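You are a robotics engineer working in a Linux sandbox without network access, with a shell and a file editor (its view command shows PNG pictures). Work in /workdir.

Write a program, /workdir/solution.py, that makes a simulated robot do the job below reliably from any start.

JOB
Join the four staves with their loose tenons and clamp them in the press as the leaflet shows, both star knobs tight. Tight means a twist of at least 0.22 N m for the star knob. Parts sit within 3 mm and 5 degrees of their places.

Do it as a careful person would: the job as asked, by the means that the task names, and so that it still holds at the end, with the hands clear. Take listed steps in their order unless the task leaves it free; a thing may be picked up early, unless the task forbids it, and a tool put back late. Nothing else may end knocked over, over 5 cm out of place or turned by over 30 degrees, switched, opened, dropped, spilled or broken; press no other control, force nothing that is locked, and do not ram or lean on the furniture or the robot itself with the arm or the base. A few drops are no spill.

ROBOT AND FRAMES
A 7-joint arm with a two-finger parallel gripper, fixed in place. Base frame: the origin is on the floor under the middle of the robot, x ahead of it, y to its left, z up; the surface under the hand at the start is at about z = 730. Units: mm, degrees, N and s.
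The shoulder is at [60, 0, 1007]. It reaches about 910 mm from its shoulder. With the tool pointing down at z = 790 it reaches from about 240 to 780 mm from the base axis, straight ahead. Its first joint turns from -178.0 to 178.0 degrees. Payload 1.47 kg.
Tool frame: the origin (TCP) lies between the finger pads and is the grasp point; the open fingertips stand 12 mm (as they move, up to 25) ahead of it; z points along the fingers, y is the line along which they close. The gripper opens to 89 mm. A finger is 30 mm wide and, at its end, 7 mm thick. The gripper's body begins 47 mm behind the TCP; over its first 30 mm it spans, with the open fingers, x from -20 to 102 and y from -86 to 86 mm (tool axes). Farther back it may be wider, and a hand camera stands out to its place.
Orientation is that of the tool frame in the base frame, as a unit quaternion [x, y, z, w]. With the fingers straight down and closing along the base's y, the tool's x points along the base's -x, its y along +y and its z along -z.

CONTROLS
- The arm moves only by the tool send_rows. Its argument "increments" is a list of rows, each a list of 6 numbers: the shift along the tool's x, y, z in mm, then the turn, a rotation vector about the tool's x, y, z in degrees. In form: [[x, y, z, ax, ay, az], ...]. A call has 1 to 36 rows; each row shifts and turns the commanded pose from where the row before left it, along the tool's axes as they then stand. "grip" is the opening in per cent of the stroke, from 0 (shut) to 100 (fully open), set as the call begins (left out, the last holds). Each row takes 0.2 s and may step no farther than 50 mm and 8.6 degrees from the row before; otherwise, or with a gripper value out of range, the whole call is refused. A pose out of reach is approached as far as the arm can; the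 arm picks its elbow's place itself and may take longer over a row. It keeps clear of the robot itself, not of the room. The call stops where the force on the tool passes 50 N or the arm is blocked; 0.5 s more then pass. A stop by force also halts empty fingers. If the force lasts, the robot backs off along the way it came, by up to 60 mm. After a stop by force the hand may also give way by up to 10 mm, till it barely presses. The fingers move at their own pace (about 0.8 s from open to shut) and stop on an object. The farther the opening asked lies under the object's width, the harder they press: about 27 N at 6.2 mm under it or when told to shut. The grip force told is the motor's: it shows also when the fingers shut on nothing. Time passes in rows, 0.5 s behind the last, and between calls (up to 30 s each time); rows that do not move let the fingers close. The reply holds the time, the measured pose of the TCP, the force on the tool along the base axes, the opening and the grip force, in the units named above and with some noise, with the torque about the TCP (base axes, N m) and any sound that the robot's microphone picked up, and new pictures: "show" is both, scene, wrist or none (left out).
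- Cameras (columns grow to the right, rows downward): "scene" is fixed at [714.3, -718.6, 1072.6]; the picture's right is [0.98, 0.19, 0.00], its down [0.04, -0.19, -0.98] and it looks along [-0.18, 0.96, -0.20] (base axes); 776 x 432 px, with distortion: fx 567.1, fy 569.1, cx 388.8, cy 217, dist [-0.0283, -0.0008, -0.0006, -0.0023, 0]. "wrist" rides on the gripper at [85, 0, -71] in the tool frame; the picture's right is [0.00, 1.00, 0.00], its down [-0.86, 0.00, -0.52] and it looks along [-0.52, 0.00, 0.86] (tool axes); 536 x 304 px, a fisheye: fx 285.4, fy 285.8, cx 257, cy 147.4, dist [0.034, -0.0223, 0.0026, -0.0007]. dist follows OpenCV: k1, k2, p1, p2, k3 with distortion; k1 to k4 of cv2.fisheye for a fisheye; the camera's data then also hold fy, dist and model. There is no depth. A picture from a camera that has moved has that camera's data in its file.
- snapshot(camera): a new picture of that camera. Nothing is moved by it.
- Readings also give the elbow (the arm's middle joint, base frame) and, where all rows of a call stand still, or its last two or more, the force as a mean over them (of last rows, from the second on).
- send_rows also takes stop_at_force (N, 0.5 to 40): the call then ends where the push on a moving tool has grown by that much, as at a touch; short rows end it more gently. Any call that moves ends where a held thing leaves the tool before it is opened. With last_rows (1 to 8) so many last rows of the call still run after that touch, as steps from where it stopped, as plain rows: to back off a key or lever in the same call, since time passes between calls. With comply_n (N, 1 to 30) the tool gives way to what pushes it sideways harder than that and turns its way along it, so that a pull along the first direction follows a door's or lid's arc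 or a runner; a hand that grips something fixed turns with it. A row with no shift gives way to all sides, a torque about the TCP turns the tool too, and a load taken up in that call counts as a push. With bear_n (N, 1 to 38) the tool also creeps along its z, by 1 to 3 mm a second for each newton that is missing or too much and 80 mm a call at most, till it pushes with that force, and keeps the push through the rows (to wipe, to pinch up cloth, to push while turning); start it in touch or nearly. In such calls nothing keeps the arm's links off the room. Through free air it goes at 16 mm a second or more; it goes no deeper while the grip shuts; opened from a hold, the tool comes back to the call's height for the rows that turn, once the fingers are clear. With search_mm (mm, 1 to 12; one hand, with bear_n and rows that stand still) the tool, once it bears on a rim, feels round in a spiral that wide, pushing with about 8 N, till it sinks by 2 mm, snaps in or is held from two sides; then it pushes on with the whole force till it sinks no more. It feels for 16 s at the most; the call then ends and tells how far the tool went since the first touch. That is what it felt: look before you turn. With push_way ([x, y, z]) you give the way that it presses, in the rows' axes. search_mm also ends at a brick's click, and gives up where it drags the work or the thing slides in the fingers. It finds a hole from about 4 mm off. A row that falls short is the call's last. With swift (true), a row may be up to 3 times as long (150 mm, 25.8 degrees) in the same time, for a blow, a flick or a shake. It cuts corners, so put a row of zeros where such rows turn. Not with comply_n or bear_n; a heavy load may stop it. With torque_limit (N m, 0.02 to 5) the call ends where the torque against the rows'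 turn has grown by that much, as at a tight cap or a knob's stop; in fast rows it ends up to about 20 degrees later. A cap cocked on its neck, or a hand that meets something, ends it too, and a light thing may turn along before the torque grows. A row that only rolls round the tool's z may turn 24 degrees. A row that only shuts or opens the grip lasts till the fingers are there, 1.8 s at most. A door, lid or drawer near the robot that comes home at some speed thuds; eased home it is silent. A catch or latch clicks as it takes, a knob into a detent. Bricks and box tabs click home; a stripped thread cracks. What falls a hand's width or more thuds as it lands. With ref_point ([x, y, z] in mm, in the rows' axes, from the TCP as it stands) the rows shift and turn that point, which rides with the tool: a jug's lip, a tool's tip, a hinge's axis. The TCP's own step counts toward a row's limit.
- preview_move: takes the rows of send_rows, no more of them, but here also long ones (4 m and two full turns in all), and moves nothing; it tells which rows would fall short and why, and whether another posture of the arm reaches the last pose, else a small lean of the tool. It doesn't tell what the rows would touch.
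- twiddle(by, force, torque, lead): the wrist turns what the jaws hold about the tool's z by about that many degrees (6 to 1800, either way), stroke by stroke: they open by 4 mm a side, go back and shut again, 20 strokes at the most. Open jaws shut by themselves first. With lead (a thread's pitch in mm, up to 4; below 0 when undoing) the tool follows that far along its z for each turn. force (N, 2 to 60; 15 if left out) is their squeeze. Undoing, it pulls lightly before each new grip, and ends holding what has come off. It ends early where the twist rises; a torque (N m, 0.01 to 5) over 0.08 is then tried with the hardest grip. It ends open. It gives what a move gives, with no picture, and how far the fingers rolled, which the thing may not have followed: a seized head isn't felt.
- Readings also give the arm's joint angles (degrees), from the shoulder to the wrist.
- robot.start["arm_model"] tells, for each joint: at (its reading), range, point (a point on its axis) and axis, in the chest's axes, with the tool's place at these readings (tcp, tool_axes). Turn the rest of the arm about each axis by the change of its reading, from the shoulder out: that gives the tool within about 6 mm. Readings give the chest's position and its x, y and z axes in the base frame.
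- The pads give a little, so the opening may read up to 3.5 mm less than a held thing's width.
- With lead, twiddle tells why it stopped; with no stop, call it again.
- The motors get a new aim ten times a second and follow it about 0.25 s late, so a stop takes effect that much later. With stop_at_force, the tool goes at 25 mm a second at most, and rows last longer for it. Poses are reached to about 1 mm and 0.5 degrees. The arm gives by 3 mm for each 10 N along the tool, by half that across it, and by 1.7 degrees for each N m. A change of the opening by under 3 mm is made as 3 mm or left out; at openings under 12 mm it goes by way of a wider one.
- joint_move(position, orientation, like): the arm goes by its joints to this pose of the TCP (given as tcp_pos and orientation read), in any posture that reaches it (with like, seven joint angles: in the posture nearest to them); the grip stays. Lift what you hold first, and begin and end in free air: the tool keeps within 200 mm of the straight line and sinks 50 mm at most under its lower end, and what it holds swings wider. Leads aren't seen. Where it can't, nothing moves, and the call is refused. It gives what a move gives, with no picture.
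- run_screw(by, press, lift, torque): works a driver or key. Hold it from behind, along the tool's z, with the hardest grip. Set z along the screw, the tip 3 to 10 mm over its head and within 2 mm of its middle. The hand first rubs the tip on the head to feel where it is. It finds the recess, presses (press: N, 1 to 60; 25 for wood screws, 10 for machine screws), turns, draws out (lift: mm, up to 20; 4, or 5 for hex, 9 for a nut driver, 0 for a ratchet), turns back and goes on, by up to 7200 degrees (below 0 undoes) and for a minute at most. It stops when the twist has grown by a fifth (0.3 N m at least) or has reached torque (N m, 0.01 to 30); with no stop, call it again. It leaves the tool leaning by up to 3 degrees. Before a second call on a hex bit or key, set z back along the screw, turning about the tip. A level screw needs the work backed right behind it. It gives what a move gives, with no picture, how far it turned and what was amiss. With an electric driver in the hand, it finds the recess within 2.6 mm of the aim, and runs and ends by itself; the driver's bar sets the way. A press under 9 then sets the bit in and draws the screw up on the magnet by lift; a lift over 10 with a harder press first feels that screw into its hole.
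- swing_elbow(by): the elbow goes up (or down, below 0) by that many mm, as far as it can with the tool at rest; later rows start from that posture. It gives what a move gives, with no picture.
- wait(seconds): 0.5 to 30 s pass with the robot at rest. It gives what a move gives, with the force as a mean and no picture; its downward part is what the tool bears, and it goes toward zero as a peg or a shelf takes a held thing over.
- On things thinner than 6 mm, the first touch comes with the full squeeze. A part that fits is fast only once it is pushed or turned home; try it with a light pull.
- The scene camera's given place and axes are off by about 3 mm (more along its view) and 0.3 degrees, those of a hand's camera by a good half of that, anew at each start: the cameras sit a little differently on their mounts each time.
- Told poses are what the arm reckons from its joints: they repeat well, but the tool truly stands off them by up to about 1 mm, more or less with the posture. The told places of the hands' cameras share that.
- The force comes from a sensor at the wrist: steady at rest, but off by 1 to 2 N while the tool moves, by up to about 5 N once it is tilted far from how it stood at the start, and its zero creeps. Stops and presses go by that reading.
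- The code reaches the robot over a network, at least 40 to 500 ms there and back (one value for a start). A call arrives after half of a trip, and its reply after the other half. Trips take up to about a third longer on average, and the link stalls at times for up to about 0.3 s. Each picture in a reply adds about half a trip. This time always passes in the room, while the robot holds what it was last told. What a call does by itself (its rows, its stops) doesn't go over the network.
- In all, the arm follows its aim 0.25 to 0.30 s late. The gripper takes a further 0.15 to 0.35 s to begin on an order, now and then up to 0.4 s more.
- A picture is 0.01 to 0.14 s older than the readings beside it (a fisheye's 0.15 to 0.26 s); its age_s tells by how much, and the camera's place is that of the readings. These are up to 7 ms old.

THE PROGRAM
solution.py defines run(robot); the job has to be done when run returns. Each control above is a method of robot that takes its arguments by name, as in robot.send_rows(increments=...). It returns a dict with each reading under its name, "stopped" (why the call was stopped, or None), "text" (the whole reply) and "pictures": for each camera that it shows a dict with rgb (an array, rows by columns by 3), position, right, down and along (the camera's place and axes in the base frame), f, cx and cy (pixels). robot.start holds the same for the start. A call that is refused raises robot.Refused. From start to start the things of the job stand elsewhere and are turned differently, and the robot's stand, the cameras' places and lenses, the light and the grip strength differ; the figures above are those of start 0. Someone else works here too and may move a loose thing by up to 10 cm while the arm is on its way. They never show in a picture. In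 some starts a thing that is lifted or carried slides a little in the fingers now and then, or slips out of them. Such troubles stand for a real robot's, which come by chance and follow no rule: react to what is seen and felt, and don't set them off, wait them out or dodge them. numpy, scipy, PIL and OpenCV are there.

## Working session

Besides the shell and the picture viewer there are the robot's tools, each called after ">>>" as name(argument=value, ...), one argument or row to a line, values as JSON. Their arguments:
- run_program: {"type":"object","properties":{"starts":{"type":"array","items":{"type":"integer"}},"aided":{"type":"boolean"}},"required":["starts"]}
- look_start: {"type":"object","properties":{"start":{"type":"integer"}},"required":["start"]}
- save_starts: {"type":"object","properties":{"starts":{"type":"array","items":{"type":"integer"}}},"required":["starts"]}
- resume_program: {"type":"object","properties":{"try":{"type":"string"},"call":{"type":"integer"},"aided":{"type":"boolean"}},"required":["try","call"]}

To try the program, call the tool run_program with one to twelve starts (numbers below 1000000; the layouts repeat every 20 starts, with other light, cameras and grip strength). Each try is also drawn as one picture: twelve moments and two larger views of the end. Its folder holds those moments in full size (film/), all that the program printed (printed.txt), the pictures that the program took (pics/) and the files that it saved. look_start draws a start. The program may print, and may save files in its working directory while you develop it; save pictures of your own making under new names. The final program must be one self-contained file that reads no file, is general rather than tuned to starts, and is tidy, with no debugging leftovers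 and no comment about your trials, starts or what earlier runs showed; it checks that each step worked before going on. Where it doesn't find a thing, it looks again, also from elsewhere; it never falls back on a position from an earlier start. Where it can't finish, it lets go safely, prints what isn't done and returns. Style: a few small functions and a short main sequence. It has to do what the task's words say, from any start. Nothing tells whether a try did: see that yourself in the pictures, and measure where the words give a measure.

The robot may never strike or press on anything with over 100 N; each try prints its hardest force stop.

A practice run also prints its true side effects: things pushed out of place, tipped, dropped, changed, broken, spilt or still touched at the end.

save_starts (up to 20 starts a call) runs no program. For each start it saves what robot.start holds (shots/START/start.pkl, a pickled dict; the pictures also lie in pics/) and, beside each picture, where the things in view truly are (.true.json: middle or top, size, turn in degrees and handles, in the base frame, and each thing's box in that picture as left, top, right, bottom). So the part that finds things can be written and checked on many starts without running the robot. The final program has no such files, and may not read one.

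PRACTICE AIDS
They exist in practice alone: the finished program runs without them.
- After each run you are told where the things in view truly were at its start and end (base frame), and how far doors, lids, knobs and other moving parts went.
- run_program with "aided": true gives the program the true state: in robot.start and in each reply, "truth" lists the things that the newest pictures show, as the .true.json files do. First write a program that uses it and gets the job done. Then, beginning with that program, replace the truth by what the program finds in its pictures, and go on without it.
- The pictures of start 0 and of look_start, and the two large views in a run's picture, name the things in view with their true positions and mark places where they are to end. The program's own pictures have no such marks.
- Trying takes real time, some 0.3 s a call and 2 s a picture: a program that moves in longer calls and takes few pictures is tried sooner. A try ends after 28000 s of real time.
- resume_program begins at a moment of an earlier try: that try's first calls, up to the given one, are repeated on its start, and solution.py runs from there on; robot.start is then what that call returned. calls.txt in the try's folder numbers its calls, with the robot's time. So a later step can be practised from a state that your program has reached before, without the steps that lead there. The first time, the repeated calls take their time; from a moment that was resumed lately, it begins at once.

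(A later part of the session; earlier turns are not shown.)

>>> run_program(
  starts=[496,497,498,499,500,501,502,503,504,505,506,507],
  aided=true,
)

```text
start 496: the program ran to its end; ended at 2602 s after 1279 calls; force stops 0; side effects: none; picture: runs/034_start496/film.png
truly, at the start (base frame, mm): walnut stave middle [209.0, 555.0, 761.0], turned -45.0 degrees; loose tenon middle [616.0, 185.0, 760.0], turned -45.0 degrees; loose tenon middle [651.0, 149.0, 760.0], turned -45.0 degrees; maple stave middle [103.0, 449.0, 757.0], turned -45.0 degrees; loose tenon middle [687.0, 114.0, 760.0], turned -45.0 degrees; loose tenon middle [650.0, 218.0, 760.0], turned -45.0 degrees; cherry stave middle [83.0, 556.0, 758.0], turned -29.0 degrees; loose tenon middle [685.0, 183.0, 760.0], turned -45.0 degrees; loose tenon middle [721.0, 148.0, 760.0], turned -45.0 degrees; beech stave middle [101.0, 383.0, 759.0], turned 126.0 degrees; clamp bar middle [325.0, 240.0, 751.0], turned -45.0 degrees; nylon spacer middle [645.0, -16.0, 745.0], turned -16.0 degrees; nylon spacer middle [345.0, 139.0, 745.0], turned -116.0 degrees; star knob middle [588.0, -94.0, 752.0], turned -170.0 degrees; star knob middle [698.0, 20.0, 752.0], turned -64.0 degrees; striped board parts board middle [400.0, 315.0, 735.0], turned -45.0 degrees
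truly, at the end (base frame, mm): walnut stave middle [435.0, 350.0, 791.0], turned -45.0 degrees; maple stave middle [434.0, 351.0, 829.0], turned -45.0 degrees; cherry stave middle [434.0, 350.0, 864.0], turned -45.0 degrees; beech stave middle [435.0, 350.0, 901.0], turned -45.0 degrees; clamp bar middle [434.0, 351.0, 931.0], turned -45.0 degrees; nylon spacer middle [533.0, 252.0, 947.0], turned -57.0 degrees; nylon spacer middle [337.0, 447.0, 947.0], turned 142.0 degrees; star knob middle [793.0, -102.0, 741.0], turned 72.0 degrees; star knob middle [337.0, 448.0, 971.0], turned -165.0 degrees; striped board parts board middle [400.0, 315.0, 735.0], turned -45.0 degrees; panel press middle [435.0, 350.0, 854.0], turned -45.0 degrees

start 497: the program ran to its end; ended at 1456 s after 994 calls; force stops 0; side effects: none; picture: runs/034_start497/film.png
truly, at the start (base frame, mm): walnut stave middle [209.0, 555.0, 761.0], turned -45.0 degrees; loose tenon middle [616.0, 185.0, 760.0], turned -45.0 degrees; loose tenon middle [651.0, 149.0, 760.0], turned -45.0 degrees; maple stave middle [103.0, 449.0, 757.0], turned -45.0 degrees; loose tenon middle [687.0, 114.0, 760.0], turned -45.0 degrees; loose tenon middle [650.0, 218.0, 760.0], turned -45.0 degrees; cherry stave middle [262.0, 608.0, 758.0], turned -45.0 degrees; loose tenon middle [685.0, 183.0, 760.0], turned -45.0 degrees; loose tenon middle [721.0, 148.0, 760.0], turned -45.0 degrees; beech stave middle [174.0, 461.0, 759.0], turned 132.0 degrees; clamp bar middle [340.0, 224.0, 751.0], turned -29.0 degrees; nylon spacer middle [601.0, 250.0, 745.0], turned 65.0 degrees; nylon spacer middle [644.0, -16.0, 745.0], turned -42.0 degrees; star knob middle [486.0, 93.0, 752.0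], turned 35.0 degrees; star knob middle [703.0, 41.0, 752.0], turned 140.0 degrees
truly, at the end (base frame, mm): walnut stave middle [434.0, 350.0, 791.0], turned -45.0 degrees; maple stave middle [434.0, 350.0, 829.0], turned -45.0 degrees; loose tenon middle [377.0, 406.0, 882.0], turned -45.0 degrees; cherry stave middle [433.0, 350.0, 864.0], turned -45.0 degrees; loose tenon middle [598.0, 269.0, 755.0], turned 42.0 degrees; beech stave middle [174.0, 461.0, 759.0], turned 132.0 degrees; clamp bar middle [340.0, 224.0, 751.0], turned -29.0 degrees; nylon spacer middle [599.0, 245.0, 745.0], turned 58.0 degrees; nylon spacer middle [644.0, -16.0, 745.0], turned -42.0 degrees; star knob middle [486.0, 93.0, 752.0], turned 35.0 degrees; star knob middle [703.0, 41.0, 752.0], turned 140.0 degrees; striped board leaflet middle [416.0, 699.0, 863.0], turned -45.0 degrees

start 498: the program ran to its end; ended at 1952 s after 1207 calls; force stops 0; side effects: press tenon00 on the floor; picture: runs/034_start498/film.png
truly, at the start (base frame, mm): walnut stave middle [244.0, 520.0, 761.0], turned -45.0 degrees; loose tenon middle [651.0, 149.0, 760.0], turned -45.0 degrees; loose tenon middle [687.0, 114.0, 760.0], turned -45.0 degrees; maple stave middle [138.0, 414.0, 757.0], turned -45.0 degrees; loose tenon middle [722.0, 78.0, 760.0], turned -45.0 degrees; loose tenon middle [685.0, 183.0, 760.0], turned -45.0 degrees; cherry stave middle [307.0, 607.0, 758.0], turned 132.0 degrees; loose tenon middle [721.0, 148.0, 760.0], turned -45.0 degrees; loose tenon middle [756.0, 112.0, 760.0], turned -45.0 degrees; beech stave middle [191.0, 467.0, 759.0], turned -45.0 degrees; clamp bar middle [361.0, 205.0, 751.0], turned -45.0 degrees; nylon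 spacer middle [507.0, -42.0, 741.0], turned -44.0 degrees; nylon spacer middle [814.0, 87.0, 745.0], turned -14.0 degrees; star knob middle [327.0, 158.0, 752.0], turned -104.0 degrees; star knob middle [655.0, 1.0, 752.0], turned -98.0 degrees
truly, at the end (base frame, mm): walnut stave middle [470.0, 315.0, 791.0], turned -45.0 degrees; maple stave middle [470.0, 314.0, 829.0], turned -45.0 degrees; cherry stave middle [470.0, 314.0, 864.0], turned -45.0 degrees; loose tenon middle [413.0, 371.0, 882.0], turned -46.0 degrees; beech stave middle [191.0, 467.0, 759.0], turned -45.0 degrees; clamp bar middle [361.0, 205.0, 751.0], turned -45.0 degrees; nylon spacer middle [507.0, -42.0, 741.0], turned -44.0 degrees; nylon spacer middle [814.0, 87.0, 745.0], turned -14.0 degrees; star knob middle [327.0, 158.0, 752.0], turned -104.0 degrees; star knob middle [655.0, 1.0, 752.0], turned -98.0 degrees; striped board leaflet middle [428.0, 684.0, 863.0], turned -46.0 degrees

start 499: the program ran to its end; ended at 1312 s after 681 calls; force stops 0; side effects: none; picture: runs/034_start499/film.png
truly, at the start (base frame, mm): walnut stave middle [315.0, 520.0, 761.0], turned -45.0 degrees; loose tenon middle [722.0, 149.0, 760.0], turned -45.0 degrees; loose tenon middle [757.0, 114.0, 760.0], turned -45.0 degrees; maple stave middle [144.0, 450.0, 757.0], turned 113.0 degrees; loose tenon middle [793.0, 78.0, 760.0], turned -45.0 degrees; loose tenon middle [756.0, 183.0, 760.0], turned -45.0 degrees; cherry stave middle [318.0, 591.0, 758.0], turned 125.0 degrees; loose tenon middle [791.0, 148.0, 760.0], turned -45.0 degrees; loose tenon middle [827.0, 112.0, 760.0], turned -45.0 degrees; beech stave middle [262.0, 467.0, 759.0], turned -45.0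 degrees; clamp bar middle [431.0, 205.0, 751.0], turned -45.0 degrees; nylon spacer middle [894.0, 210.0, 735.0], turned 10.0 degrees; nylon spacer middle [651.0, -123.0, 735.0], turned -175.0 degrees; star knob middle [657.0, 56.0, 752.0], turned 81.0 degrees; star knob middle [774.0, -58.0, 752.0], turned 163.0 degrees; panel press middle [541.0, 315.0, 854.0], turned -45.0 degrees
truly, at the end (base frame, mm): walnut stave middle [541.0, 314.0, 791.0], turned -45.0 degrees; maple stave middle [541.0, 313.0, 829.0], turned -45.0 degrees; cherry stave middle [540.0, 313.0, 864.0], turned -45.0 degrees; beech stave middle [539.0, 313.0, 901.0], turned -45.0 degrees; clamp bar middle [431.0, 205.0, 751.0], turned -45.0 degrees; nylon spacer middle [947.0, 131.0, 735.0], turned 6.0 degrees; nylon spacer middle [651.0, -123.0, 735.0], turned -175.0 degrees; star knob middle [657.0, 56.0, 752.0], turned 81.0 degrees; star knob middle [774.0, -58.0, 752.0], turned 163.0 degrees; tenon block middle [774.0, 131.0, 749.0], turned -45.0 degrees; panel press middle [541.0, 315.0, 854.0], turned -45.0 degrees; striped board parts board middle [506.0, 279.0, 735.0], turned -45.0 degrees

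start 500: the program ran to its end; ended at 1986 s after 1279 calls; force stops 0; side effects: none; picture: runs/034_start500/film.png
truly, at the start (base frame, mm): walnut stave middle [271.0, 561.0, 761.0], turned 146.0 degrees; loose tenon middle [687.0, 114.0, 760.0], turned -45.0 degrees; loose tenon middle [722.0, 78.0, 760.0], turned -45.0 degrees; maple stave middle [97.0, 400.0, 757.0], turned -45.0 degrees; loose tenon middle [757.0, 43.0, 760.0], turned -45.0 degrees; loose tenon middle [721.0, 148.0, 760.0], turned -45.0 degrees; cherry stave middle [300.0, 619.0, 758.0], turned 138.0 degrees; loose tenon middle [756.0, 112.0, 760.0], turned -45.0 degrees; loose tenon middle [791.0, 77.0, 760.0], turned -45.0 degrees; beech stave middle [226.0, 441.0, 759.0], turned -54.0 degrees; clamp bar middle [396.0, 170.0, 751.0], turned -45.0 degrees; nylon spacer middle [390.0, 103.0, 745.0], turned 164.0 degrees; nylon spacer middle [659.0, -1.0, 745.0], turned -55.0 degrees; star knob middle [593.0, 77.0, 752.0], turned -168.0 degrees; star knob middle [899.0, 182.0, 741.0], turned 128.0 degrees; striped board parts board middle [470.0, 244.0, 735.0], turned -45.0 degrees
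truly, at the end (base frame, mm): walnut stave middle [505.0, 279.0, 791.0], turned 135.0 degrees; loose tenon middle [760.0, 153.0, 743.0], turned -137.0 degrees; maple stave middle [505.0, 279.0, 829.0], turned -45.0 degrees; cherry stave middle [506.0, 279.0, 864.0], turned 135.0 degrees; loose tenon middle [450.0, 335.0, 882.0], turned 135.0 degrees; beech stave middle [226.0, 441.0, 759.0], turned -54.0 degrees; clamp bar middle [396.0, 170.0, 751.0], turned -45.0 degrees; nylon spacer middle [390.0, 103.0, 745.0], turned 164.0 degrees; nylon spacer middle [659.0, -1.0, 745.0], turned -55.0 degrees; star knob middle [593.0, 77.0, 752.0], turned -168.0 degrees; star knob middle [899.0, 182.0, 741.0], turned 128.0 degrees

start 501: the program ran to its end; ended at 1410 s after 727 calls; force stops 0; side effects: none; picture: runs/034_start501/film.png
truly, at the start (base frame, mm): walnut stave middle [467.0, 426.0, 761.0], turned -93.0 degrees; loose tenon middle [466.0, -205.0, 760.0], turned -90.0 degrees; loose tenon middle [466.0, -255.0, 760.0], turned -90.0 degrees; maple stave middle [223.0, 341.0, 747.0], turned 90.0 degrees; loose tenon middle [466.0, -305.0, 760.0], turned -90.0 degrees; loose tenon middle [514.0, -205.0, 760.0], turned -90.0 degrees; cherry stave middle [545.0, 409.0, 758.0], turned 97.0 degrees; loose tenon middle [514.0, -255.0, 760.0], turned -90.0 degrees; loose tenon middle [514.0, -305.0, 760.0], turned -90.0 degrees; beech stave middle [354.0, 442.0, 759.0], turned 135.0 degrees; clamp bar middle [291.0, 121.0, 751.0], turned 90.0 degrees; nylon spacer middle [304.0, -147.0, 745.0], turned 39.0 degrees; nylon spacer middle [662.0, -66.0, 735.0], turned 155.0 degrees; star knob middle [563.0, -371.0, 752.0], turned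 -100.0 degrees; star knob middle [318.0, -243.0, 752.0], turned 26.0 degrees; panel press middle [455.0, 40.0, 854.0], turned -90.0 degrees
truly, at the end (base frame, mm): walnut stave middle [455.0, 40.0, 791.0], turned 90.0 degrees; maple stave middle [454.0, 40.0, 829.0], turned 90.0 degrees; cherry stave middle [455.0, 39.0, 864.0], turned 90.0 degrees; beech stave middle [455.0, 40.0, 901.0], turned 90.0 degrees; clamp bar middle [454.0, 41.0, 931.0], turned 90.0 degrees; nylon spacer middle [454.0, -98.0, 947.0], turned -84.0 degrees; nylon spacer middle [455.0, 178.0, 947.0], turned 68.0 degrees; star knob middle [455.0, -98.0, 971.0], turned 150.0 degrees; star knob middle [455.0, 178.0, 971.0], turned -150.0 degrees; panel press middle [455.0, 40.0, 854.0], turned -90.0 degrees; tenon block middle [490.0, -255.0, 749.0], turned -90.0 degrees; striped board parts board middle [405.0, 40.0, 735.0], turned -90.0 degrees

start 502: the program ran to its end; ended at 1503 s after 835 calls; force stops 1, the hardest at 50 N; side effects: none; picture: runs/034_start502/film.png
truly, at the start (base frame, mm): walnut stave middle [244.0, 520.0, 761.0], turned -45.0 degrees; loose tenon middle [651.0, 149.0, 760.0], turned -45.0 degrees; loose tenon middle [687.0, 114.0, 760.0], turned -45.0 degrees; maple stave middle [97.0, 409.0, 757.0], turned -27.0 degrees; loose tenon middle [722.0, 78.0, 760.0], turned -45.0 degrees; loose tenon middle [685.0, 183.0, 760.0], turned -45.0 degrees; cherry stave middle [297.0, 573.0, 758.0], turned -45.0 degrees; loose tenon middle [721.0, 148.0, 760.0], turned -45.0 degrees; loose tenon middle [756.0, 112.0, 760.0], turned -45.0 degrees; beech stave middle [169.0, 510.0, 759.0], turned 127.0 degrees; clamp bar middle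 [361.0, 205.0, 751.0], turned -45.0 degrees; nylon spacer middle [629.0, 315.0, 745.0], turned -167.0 degrees; nylon spacer middle [688.0, -4.0, 745.0], turned -45.0 degrees; star knob middle [800.0, 48.0, 752.0], turned -103.0 degrees; star knob middle [631.0, -116.0, 752.0], turned 83.0 degrees; striped board leaflet middle [470.0, 651.0, 863.0], turned -44.0 degrees
truly, at the end (base frame, mm): walnut stave middle [470.0, 314.0, 791.0], turned 135.0 degrees; maple stave middle [470.0, 314.0, 829.0], turned -45.0 degrees; cherry stave middle [471.0, 314.0, 864.0], turned -45.0 degrees; beech stave middle [471.0, 313.0, 901.0], turned -45.0 degrees; clamp bar middle [470.0, 314.0, 931.0], turned -45.0 degrees; nylon spacer middle [373.0, 412.0, 947.0], turned 119.0 degrees; nylon spacer middle [568.0, 216.0, 947.0], turned -87.0 degrees; star knob middle [373.0, 412.0, 971.0], turned -166.0 degrees; star knob middle [568.0, 217.0, 971.0], turned 76.0 degrees; panel press middle [470.0, 315.0, 854.0], turned -45.0 degrees; tenon block middle [705.0, 131.0, 749.0], turned -45.0 degrees; striped board parts board middle [435.0, 279.0, 735.0], turned -45.0 degrees

start 503: the program ran to its end; ended at 720 s after 429 calls; force stops 0; side effects: none; picture: runs/034_start503/film.png
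truly, at the start (base frame, mm): walnut stave middle [456.0, 529.0, 761.0], turned 90.0 degrees; loose tenon middle [516.0, -55.0, 760.0], turned -90.0 degrees; loose tenon middle [516.0, -105.0, 760.0], turned -90.0 degrees; maple stave middle [480.0, 387.0, 757.0], turned 1.0 degrees; loose tenon middle [516.0, -155.0, 760.0], turned -90.0 degrees; loose tenon middle [564.0, -55.0, 760.0], turned -90.0 degrees; cherry stave middle [560.0, 531.0, 758.0], turned 101.0 degrees; loose tenon middle [564.0, -105.0, 760.0], turned -90.0 degrees; loose tenon middle [564.0, -155.0, 760.0], turned -90.0 degrees; beech stave middle [304.0, 488.0, 759.0], turned 88.0 degrees; clamp bar middle [350.0, 190.0, 751.0], turned -90.0 degrees; nylon spacer middle [277.0, -3.0, 735.0], turned -45.0 degrees; nylon spacer middle [788.0, -37.0, 735.0], turned -16.0 degrees; star knob middle [445.0, -20.0, 752.0], turned 3.0 degrees; star knob middle [277.0, 89.0, 744.0], turned -140.0 degrees; panel press middle [505.0, 190.0, 854.0], turned -90.0 degrees
truly, at the end (base frame, mm): walnut stave middle [505.0, 190.0, 791.0], turned 90.0 degrees; maple stave middle [504.0, 190.0, 829.0], turned -90.0 degrees; loose tenon middle [587.0, 70.0, 749.0], turned -180.0 degrees; cherry stave middle [504.0, 190.0, 864.0], turned 91.0 degrees; loose tenon middle [503.0, 270.0, 882.0], turned -90.0 degrees; beech stave middle [304.0, 488.0, 759.0], turned 88.0 degrees; clamp bar middle [350.0, 190.0, 751.0], turned -90.0 degrees; nylon spacer middle [277.0, -3.0, 735.0], turned -45.0 degrees; nylon spacer middle [788.0, -37.0, 735.0], turned -16.0 degrees; star knob middle [445.0, -20.0, 752.0], turned 3.0 degrees; star knob middle [277.0, 89.0, 744.0], turned -140.0 degrees; tenon block middle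 [540.0, -105.0, 749.0], turned -90.0 degrees; panel press middle [505.0, 190.0, 854.0], turned -90.0 degrees; striped board parts board middle [455.0, 190.0, 735.0], turned -90.0 degrees

start 504: the program ran to its end; ended at 944 s after 468 calls; force stops 0; side effects: none; picture: runs/034_start504/film.png
truly, at the start (base frame, mm): walnut stave middle [279.0, 555.0, 761.0], turned -45.0 degrees; loose tenon middle [687.0, 185.0, 760.0], turned -45.0 degrees; loose tenon middle [722.0, 149.0, 760.0], turned -45.0 degrees; maple stave middle [130.0, 447.0, 757.0], turned 121.0 degrees; loose tenon middle [757.0, 114.0, 760.0], turned -45.0 degrees; loose tenon middle [721.0, 218.0, 760.0], turned -45.0 degrees; cherry stave middle [332.0, 608.0, 758.0], turned -45.0 degrees; loose tenon middle [756.0, 183.0, 760.0], turned -45.0 degrees; loose tenon middle [791.0, 148.0, 760.0], turned -45.0 degrees; beech stave middle [197.0, 531.0, 759.0], turned -31.0 degrees; clamp bar middle [396.0, 240.0, 751.0], turned -45.0 degrees; nylon spacer middle [542.0, 49.0, 745.0], turned 35.0 degrees; nylon spacer middle [721.0, -18.0, 745.0], turned -66.0 degrees; star knob middle [734.0, 49.0, 752.0], turned 7.0 degrees; star knob middle [402.0, 136.0, 742.0], turned -157.0 degrees; striped board leaflet middle [503.0, 681.0, 863.0], turned -45.0 degrees
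truly, at the end (base frame, mm): walnut stave middle [505.0, 350.0, 791.0], turned -45.0 degrees; loose tenon middle [473.0, 382.0, 846.0], turned 135.0 degrees; maple stave middle [505.0, 350.0, 829.0], turned -45.0 degrees; loose tenon middle [757.0, 114.0, 760.0], turned -45.0 degrees; cherry stave middle [475.0, 554.0, 747.0], turned -45.0 degrees; loose tenon middle [536.0, 318.0, 846.0], turned -45.0 degrees; loose tenon middle [791.0, 148.0, 760.0], turned -45.0 degrees; beech stave middle [197.0, 531.0, 759.0], turned -31.0 degrees; clamp bar middle [396.0, 240.0, 751.0], turned -45.0 degrees; nylon spacer middle [542.0, 49.0, 745.0], turned 35.0 degrees; nylon spacer middle [721.0, -18.0, 745.0], turned -66.0 degrees; star knob middle [734.0, 49.0, 752.0], turned 7.0 degrees; star knob middle [402.0, 136.0, 742.0], turned -157.0 degrees; panel press middle [506.0, 350.0, 854.0], turned -45.0 degrees; striped board leaflet middle [503.0, 681.0, 863.0], turned -45.0 degrees; striped board parts board middle [470.0, 315.0, 735.0], turned -45.0 degrees

start 505: the program ran to its end; ended at 1585 s after 826 calls; force stops 0; side effects: press cherry was dropped, not set down; press maple was dropped, not set down; press bar was dropped, not set down; picture: runs/034_start505/film.png
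truly, at the start (base frame, mm): walnut stave middle [552.0, 370.0, 761.0], turned 88.0 degrees; loose tenon middle [466.0, -205.0, 760.0], turned -90.0 degrees; loose tenon middle [466.0, -255.0, 760.0], turned -90.0 degrees; maple stave middle [249.0, 371.0, 757.0], turned -83.0 degrees; loose tenon middle [466.0, -305.0, 760.0], turned -90.0 degrees; loose tenon middle [514.0, -205.0, 760.0], turned -90.0 degrees; cherry stave middle [423.0, 408.0, 758.0], turned -78.0 degrees; loose tenon middle [514.0, -255.0, 760.0], turned -90.0 degrees; loose tenon middle [514.0, -305.0, 760.0], turned -90.0 degrees; beech stave middle [365.0, 345.0, 759.0], turned -90.0 degrees; clamp bar middle [293.0, -8.0, 751.0], turned 102.0 degrees; nylon spacer middle [417.0, -279.0, 745.0], turned -161.0 degrees; nylon spacer middle [676.0, -286.0, 735.0], turned -124.0 degrees; star knob middle [322.0, -361.0, 752.0], turned -67.0 degrees; star knob middle [268.0, -219.0, 752.0], turned 117.0 degrees
truly, at the end (base frame, mm): walnut stave middle [455.0, 40.0, 791.0], turned -90.0 degrees; maple stave middle [454.0, 41.0, 829.0], turned -90.0 degrees; cherry stave middle [454.0, 41.0, 864.0], turned -89.0 degrees; beech stave middle [454.0, 40.0, 901.0], turned -90.0 degrees; clamp bar middle [455.0, 41.0, 931.0], turned -90.0 degrees; nylon spacer middle [455.0, 179.0, 947.0], turned 146.0 degrees; nylon spacer middle [454.0, -98.0, 947.0], turned 156.0 degrees; star knob middle [455.0, -98.0, 971.0], turned -90.0 degrees; star knob middle [455.0, 178.0, 971.0], turned 90.0 degrees; panel press middle [455.0, 40.0, 854.0], turned -90.0 degrees; tenon block middle [490.0, -255.0, 749.0], turned -90.0 degrees; striped board parts board middle [405.0, 40.0, 735.0], turned -90.0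 degrees
truly, parts that move: light switch rocker turns from -7 (shut) to 7 (open) degrees: 7 at the start, 7 to 7 on the way, 7 at the end

start 506: the program ran to its end; ended at 1432 s after 776 calls; force stops 0; side effects: none; picture: runs/034_start506/film.png
truly, at the start (base frame, mm): walnut stave middle [490.0, 245.0, 761.0], turned -90.0 degrees; loose tenon middle [516.0, -305.0, 760.0], turned -90.0 degrees; loose tenon middle [516.0, -355.0, 760.0], turned -90.0 degrees; maple stave middle [308.0, 259.0, 757.0], turned 103.0 degrees; loose tenon middle [516.0, -405.0, 760.0], turned -90.0 degrees; loose tenon middle [564.0, -305.0, 760.0], turned -90.0 degrees; cherry stave middle [555.0, 301.0, 758.0], turned 84.0 degrees; loose tenon middle [564.0, -355.0, 760.0], turned -90.0 degrees; loose tenon middle [564.0, -405.0, 760.0], turned -90.0 degrees; beech stave middle [415.0, 245.0, 759.0], turned -90.0 degrees; clamp bar middle [350.0, -60.0, 751.0], turned -90.0 degrees; nylon spacer middle [275.0, -159.0, 735.0], turned -102.0 degrees; nylon spacer middle [708.0, -344.0, 735.0], turned 31.0 degrees; star knob middle [395.0, -263.0, 752.0], turned -179.0 degrees; star knob middle [428.0, -348.0, 752.0], turned -55.0 degrees; panel press middle [505.0, -60.0, 854.0], turned -90.0 degrees
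truly, at the end (base frame, mm): walnut stave middle [505.0, -59.0, 791.0], turned -90.0 degrees; maple stave middle [505.0, -59.0, 829.0], turned 89.0 degrees; cherry stave middle [505.0, -58.0, 864.0], turned -90.0 degrees; beech stave middle [505.0, -59.0, 901.0], turned 90.0 degrees; clamp bar middle [505.0, -60.0, 931.0], turned 90.0 degrees; nylon spacer middle [504.0, 78.0, 947.0], turned -156.0 degrees; nylon spacer middle [504.0, -198.0, 947.0], turned -30.0 degrees; star knob middle [505.0, 78.0, 971.0], turned 150.0 degrees; star knob middle [505.0, -198.0, 971.0], turned -90.0 degrees; panel press middle [505.0, -60.0, 854.0], turned -90.0 degrees; tenon block middle [540.0, -355.0, 749.0], turned -90.0 degrees; striped board parts board middle [455.0, -60.0, 735.0], turned -90.0 degrees

start 507: the program ran to its end; ended at 1375 s after 786 calls; force stops 1, the hardest at 50 N; side effects: none; picture: runs/034_start507/film.png
truly, at the start (base frame, mm): walnut stave middle [256.0, 236.0, 761.0], turned 91.0 degrees; loose tenon middle [466.0, -105.0, 760.0], turned -90.0 degrees; loose tenon middle [466.0, -155.0, 760.0], turned -90.0 degrees; maple stave middle [308.0, 456.0, 757.0], turned 97.0 degrees; loose tenon middle [466.0, -205.0, 760.0], turned -90.0 degrees; loose tenon middle [514.0, -105.0, 760.0], turned -90.0 degrees; cherry stave middle [533.0, 451.0, 758.0], turned -94.0 degrees; loose tenon middle [514.0, -155.0, 760.0], turned -90.0 degrees; loose tenon middle [514.0, -205.0, 760.0], turned -90.0 degrees; beech stave middle [401.0, 520.0, 759.0], turned 116.0 degrees; clamp bar middle [315.0, 86.0, 751.0], turned 95.0 degrees; nylon spacer middle [404.0, -130.0, 745.0], turned 116.0 degrees; nylon spacer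 middle [687.0, 15.0, 735.0], turned 111.0 degrees; star knob middle [333.0, -217.0, 752.0], turned 39.0 degrees; star knob middle [226.0, -85.0, 744.0], turned 89.0 degrees; panel press middle [455.0, 140.0, 854.0], turned -90.0 degrees
truly, at the end (base frame, mm): walnut stave middle [454.0, 141.0, 791.0], turned 90.0 degrees; maple stave middle [454.0, 142.0, 829.0], turned 90.0 degrees; cherry stave middle [454.0, 142.0, 864.0], turned 90.0 degrees; beech stave middle [454.0, 142.0, 901.0], turned 90.0 degrees; clamp bar middle [455.0, 140.0, 931.0], turned 90.0 degrees; nylon spacer middle [455.0, 3.0, 947.0], turned 46.0 degrees; nylon spacer middle [454.0, 278.0, 947.0], turned 21.0 degrees; star knob middle [455.0, 2.0, 971.0], turned 150.0 degrees; star knob middle [454.0, 278.0, 971.0], turned 90.0 degrees; panel press middle [455.0, 140.0, 854.0], turned -90.0 degrees; tenon block middle [490.0, -155.0, 749.0], turned -90.0 degrees; striped board parts board middle [405.0, 140.0, 735.0], turned -90.0 degrees
```

```bash
cd /workdir; ls; wc -l src/*.py; grep "^PRINT" runs/034_*/log.txt | cut -c1-220
```

```text
pics
runs
shots
solution.py
src
start0
tmp
   89 src/a_geometry.py
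  135 src/b_parts.py
   94 src/c_vision.py
  243 src/d_find.py
  130 src/e_arm.py
  159 src/f_plan.py
  176 src/g_look.py
  351 src/h_work.py
 1377 total
runs/034_start496/log.txt:PRINT the tenon slipped out of the fingers
runs/034_start496/log.txt:PRINT the cherry slipped out of the fingers
runs/034_start496/log.txt:PRINT the spacer slipped out of the fingers
runs/034_start496/log.txt:PRINT the knob slipped out of the fingers
runs/034_start496/log.txt:PRINT the knob is nowhere to be seen
runs/034_start496/log.txt:PRINT the knob is nowhere to be seen
runs/034_start496/log.txt:PRINT the knob is not where it was seen
runs/034_start496/log.txt:PRINT the knob is nowhere to be seen
runs/034_start496/log.txt:PRINT the knob is nowhere to be seen
runs/034_start496/log.txt:PRINT the knob is not where it was seen
runs/034_start496/log.txt:PRINT the knob is not where it was seen
runs/034_start496/log.txt:PRINT not done: assemble knob
runs/034_start496/log.txt:PRINT not done: run_down knob
runs/034_start496/log.txt:PRINT not done: tighten knob
runs/034_start496/log.txt:PRINT not done: tighten knob
runs/034_start496/log.txt:PRINT not done: tighten knob
runs/034_start496/log.txt:PRINT not done: tighten knob
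runs/034_start497/log.txt:PRINT the fingers were held up over the maple
runs/034_start497/log.txt:PRINT the cherry slipped out of the fingers
runs/034_start497/log.txt:PRINT the cherry slipped out of the fingers
runs/034_start497/log.txt:PRINT the tenon slipped out of the fingers
runs/034_start497/log.txt:PRINT the fingers did not close on the tenon properly
runs/034_start497/log.txt:PRINT the tenon is not where it was seen
runs/034_start497/log.txt:PRINT the tenon is not where it was seen
runs/034_start497/log.txt:PRINT the tenon is not where it was seen
runs/034_start497/log.txt:PRINT the tenon is not where it was seen
runs/034_start497/log.txt:PRINT the tenon is not where it was seen
runs/034_start497/log.txt:PRINT the tenon is not where it was seen
runs/034_start497/log.txt:PRINT not done: assemble tenon
runs/034_start497/log.txt:PRINT not done: assemble beech
runs/034_start497/log.txt:PRINT not done: draw_near
runs/034_start497/log.txt:PRINT not done: assemble bar
runs/034_start497/log.txt:PRINT not done: assemble spacer
runs/034_start497/log.txt:PRINT not done: assemble spacer
runs/034_start497/log.txt:PRINT not done: assemble knob
runs/034_start497/log.txt:PRINT not done: assemble knob
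runs/034_start497/log.txt:PRINT not done: run_down knob
runs/034_start497/log.txt:PRINT not done: tighten knob
runs/034_start497/log.txt:PRINT not done: tighten knob
runs/034_start497/log.txt:PRINT not done: tighten knob
runs/034_start497/log.txt:PRINT not done: tighten knob
runs/034_start498/log.txt:PRINT the walnut slipped out of the fingers
runs/034_start498/log.txt:PRINT the tenon slipped out of the fingers
runs/034_start498/log.txt:PRINT the tenon is not where it was seen
runs/034_start498/log.txt:PRINT the fingers were held up over the maple
runs/034_start498/log.txt:PRINT the tenon is not where it was seen
runs/034_start498/log.txt:PRINT the tenon is not where it was seen
runs/034_start498/log.txt:PRINT the tenon is not where it was seen
runs/034_start498/log.txt:PRINT the tenon is not where it was seen
runs/034_start498/log.txt:PRINT the tenon is not where it was seen
runs/034_start498/log.txt:PRINT the tenon is not where it was seen
runs/034_start498/log.txt:PRINT the tenon is not where it was seen
runs/034_start498/log.txt:PRINT the tenon is not where it was seen
runs/034_start498/log.txt:PRINT not done: assemble tenon
runs/034_start498/log.txt:PRINT not done: assemble beech
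runs/034_start498/log.txt:PRINT not done: draw_near
runs/034_start498/log.txt:PRINT not done: assemble bar
runs/034_start498/log.txt:PRINT not done: assemble spacer
runs/034_start498/log.txt:PRINT not done: assemble spacer
runs/034_start498/log.txt:PRINT not done: assemble knob
runs/034_start498/log.txt:PRINT not done: assemble knob
runs/034_start498/log.txt:PRINT not done: run_down knob
runs/034_start498/log.txt:PRINT not done: tighten knob
runs/034_start498/log.txt:PRINT not done: tighten knob
runs/034_start498/log.txt:PRINT not done: tighten knob
runs/034_start498/log.txt:PRINT not done: tighten knob
runs/034_start499/log.txt:PRINT the tenon slipped out of the fingers
runs/034_start499/log.txt:PRINT the beech slipped out of the fingers
runs/034_start499/log.txt:PRINT the beech found no way in
runs/034_start499/log.txt:PRINT the fingers did not close on the spacer properly
runs/034_start499/log.txt:PRINT the hand cannot get at the spacer
runs/034_start499/log.txt:PRINT the hand cannot get at the spacer
runs/034_start499/log.txt:PRINT the hand cannot get at the spacer
runs/034_start499/log.txt:PRINT the hand cannot get at the spacer
runs/034_start499/log.txt:PRINT the hand cannot get at the spacer
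runs/034_start499/log.txt:PRINT the hand cannot get at the spacer
runs/034_start499/log.txt:PRINT the hand cannot get at the spacer
runs/034_start499/log.txt:PRINT not done: draw_near
runs/034_start499/log.txt:PRINT not done: assemble bar
runs/034_start499/log.txt:PRINT not done: assemble spacer
runs/034_start499/log.txt:PRINT not done: assemble spacer
runs/034_start499/log.txt:PRINT not done: assemble knob
runs/034_start499/log.txt:PRINT not done: assemble knob
runs/034_start499/log.txt:PRINT not done: run_down knob
runs/034_start499/log.txt:PRINT not done: tighten knob
runs/034_start499/log.txt:PRINT not done: tighten knob
runs/034_start499/log.txt:PRINT not done: tighten knob
runs/034_start499/log.txt:PRINT not done: tighten knob
runs/034_start500/log.txt:PRINT the tenon slipped out of the fingers
runs/034_start500/log.txt:PRINT the tenon is not where it was seen
runs/034_start500/log.txt:PRINT the cherry slipped out of the fingers
runs/034_start500/log.txt:PRINT the tenon is not where it was seen
runs/034_start500/log.txt:PRINT the hand cannot get at the tenon
runs/034_start500/log.txt:PRINT the tenon is not where it was seen
runs/034_start500/log.txt:PRINT the tenon is not where it was seen
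runs/034_start500/log.txt:PRINT the tenon is not where it was seen
runs/034_start500/log.txt:PRINT the tenon is not where it was seen
runs/034_start500/log.txt:PRINT the tenon is not where it was seen
runs/034_start500/log.txt:PRINT the tenon is not where it was seen
runs/034_start500/log.txt:PRINT the tenon is not where it was seen
runs/034_start500/log.txt:PRINT not done: assemble tenon
runs/034_start500/log.txt:PRINT not done: assemble beech
runs/034_start500/log.txt:PRINT not done: draw_near
runs/034_start500/log.txt:PRINT not done: assemble bar
runs/034_start500/log.txt:PRINT not done: assemble spacer
runs/034_start500/log.txt:PRINT not done: assemble spacer
runs/034_start500/log.txt:PRINT not done: assemble knob
runs/034_start500/log.txt:PRINT not done: assemble knob
runs/034_start500/log.txt:PRINT not done: run_down knob
runs/034_start500/log.txt:PRINT not done: tighten knob
runs/034_start500/log.txt:PRINT not done: tighten knob
runs/034_start500/log.txt:PRINT not done: tighten knob
runs/034_start500/log.txt:PRINT not done: tighten knob
runs/034_start501/log.txt:PRINT the cherry slipped out of the fingers
runs/034_start501/log.txt:PRINT the tenon slipped out of the fingers
runs/034_start501/log.txt:PRINT the spacer slipped out of the fingers
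runs/034_start501/log.txt:PRINT a place is out of reach
runs/034_start502/log.txt:PRINT the walnut slipped out of the fingers
runs/034_start502/log.txt:PRINT the tenon slipped out of the fingers
runs/034_start502/log.txt:PRINT the tenon slipped out of the fingers
runs/034_start502/log.txt:PRINT the spacer slipped out of the fingers
runs/034_start502/log.txt:PRINT the knob slipped out of the fingers
runs/034_start503/log.txt:PRINT the tenon slipped out of the fingers
runs/034_start503/log.txt:PRINT the hand cannot get at the tenon
runs/034_start503/log.txt:PRINT the hand cannot get at the tenon
runs/034_start503/log.txt:PRINT the maple slipped out of the fingers
runs/034_start503/log.txt:PRINT the hand cannot get at the tenon
runs/034_start503/log.txt:PRINT the hand cannot get at the tenon
runs/034_start503/log.txt:PRINT the hand cannot get at the tenon
runs/034_start503/log.txt:PRINT the hand cannot get at the tenon
runs/034_start503/log.txt:PRINT the hand cannot get at the tenon
runs/034_start503/log.txt:PRINT the hand cannot get at the tenon
runs/034_start503/log.txt:PRINT the hand cannot get at the tenon
runs/034_start503/log.txt:PRINT the hand cannot get at the tenon
runs/034_start503/log.txt:PRINT not done: assemble tenon
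runs/034_start503/log.txt:PRINT not done: assemble beech
runs/034_start503/log.txt:PRINT not done: draw_near
runs/034_start503/log.txt:PRINT not done: assemble bar
runs/034_start503/log.txt:PRINT not done: assemble spacer
runs/034_start503/log.txt:PRINT not done: assemble spacer
runs/034_start503/log.txt:PRINT not done: assemble knob
runs/034_start503/log.txt:PRINT not done: assemble knob
runs/034_start503/log.txt:PRINT not done: run_down knob
runs/034_start503/log.txt:PRINT not done: tighten knob
runs/034_start503/log.txt:PRINT not done: tighten knob
runs/034_start503/log.txt:PRINT not done: tighten knob
runs/034_start503/log.txt:PRINT not done: tighten knob
runs/034_start504/log.txt:PRINT the tenon slipped out of the fingers
runs/034_start504/log.txt:PRINT the cherry slipped out of the fingers
runs/034_start504/log.txt:PRINT the hand cannot get at the cherry
runs/034_start504/log.txt:PRINT the hand cannot get at the cherry
runs/034_start504/log.txt:PRINT the hand cannot get at the cherry
runs/034_start504/log.txt:PRINT the hand cannot get at the cherry
runs/034_start504/log.txt:PRINT the hand cannot get at the cherry
runs/034_start504/log.txt:PRINT the hand cannot get at the cherry
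runs/034_start504/log.txt:PRINT the hand cannot get at the cherry
runs/034_start504/log.txt:PRINT not done: assemble cherry
runs/034_start504/log.txt:PRINT not done: assemble tenon
runs/034_start504/log.txt:PRINT not done: assemble tenon
runs/034_start504/log.txt:PRINT not done: assemble beech
runs/034_start504/log.txt:PRINT not done: draw_near
runs/034_start504/log.txt:PRINT not done: assemble bar
runs/034_start504/log.txt:PRINT not done: assemble spacer
runs/034_start504/log.txt:PRINT not done: assemble spacer
runs/034_start504/log.txt:PRINT not done: assemble knob
runs/034_start504/log.txt:PRINT not done: assemble knob
runs/034_start504/log.txt:PRINT not done: run_down knob
runs/034_start504/log.txt:PRINT not done: tighten knob
runs/034_start504/log.txt:PRINT not done: tighten knob
runs/034_start504/log.txt:PRINT not done: tighten knob
runs/034_start504/log.txt:PRINT not done: tighten knob
runs/034_start505/log.txt:PRINT the tenon slipped out of the fingers
runs/034_start505/log.txt:PRINT the tenon slipped out of the fingers
runs/034_start505/log.txt:PRINT the maple slipped out of the fingers
runs/034_start505/log.txt:PRINT the cherry slipped out of the fingers
runs/034_start505/log.txt:PRINT the bar slipped out of the fingers
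runs/034_start506/log.txt:PRINT the tenon slipped out of the fingers
runs/034_start506/log.txt:PRINT the cherry slipped out of the fingers
runs/034_start506/log.txt:PRINT the beech slipped out of the fingers
runs/034_start506/log.txt:PRINT the bar slipped out of the fingers
runs/034_start507/log.txt:PRINT the maple slipped out of the fingers
runs/034_start507/log.txt:PRINT the tenon slipped out of the fingers
runs/034_start507/log.txt:PRINT the beech slipped out of the fingers
runs/034_start507/log.txt:PRINT a place is out of reach
```

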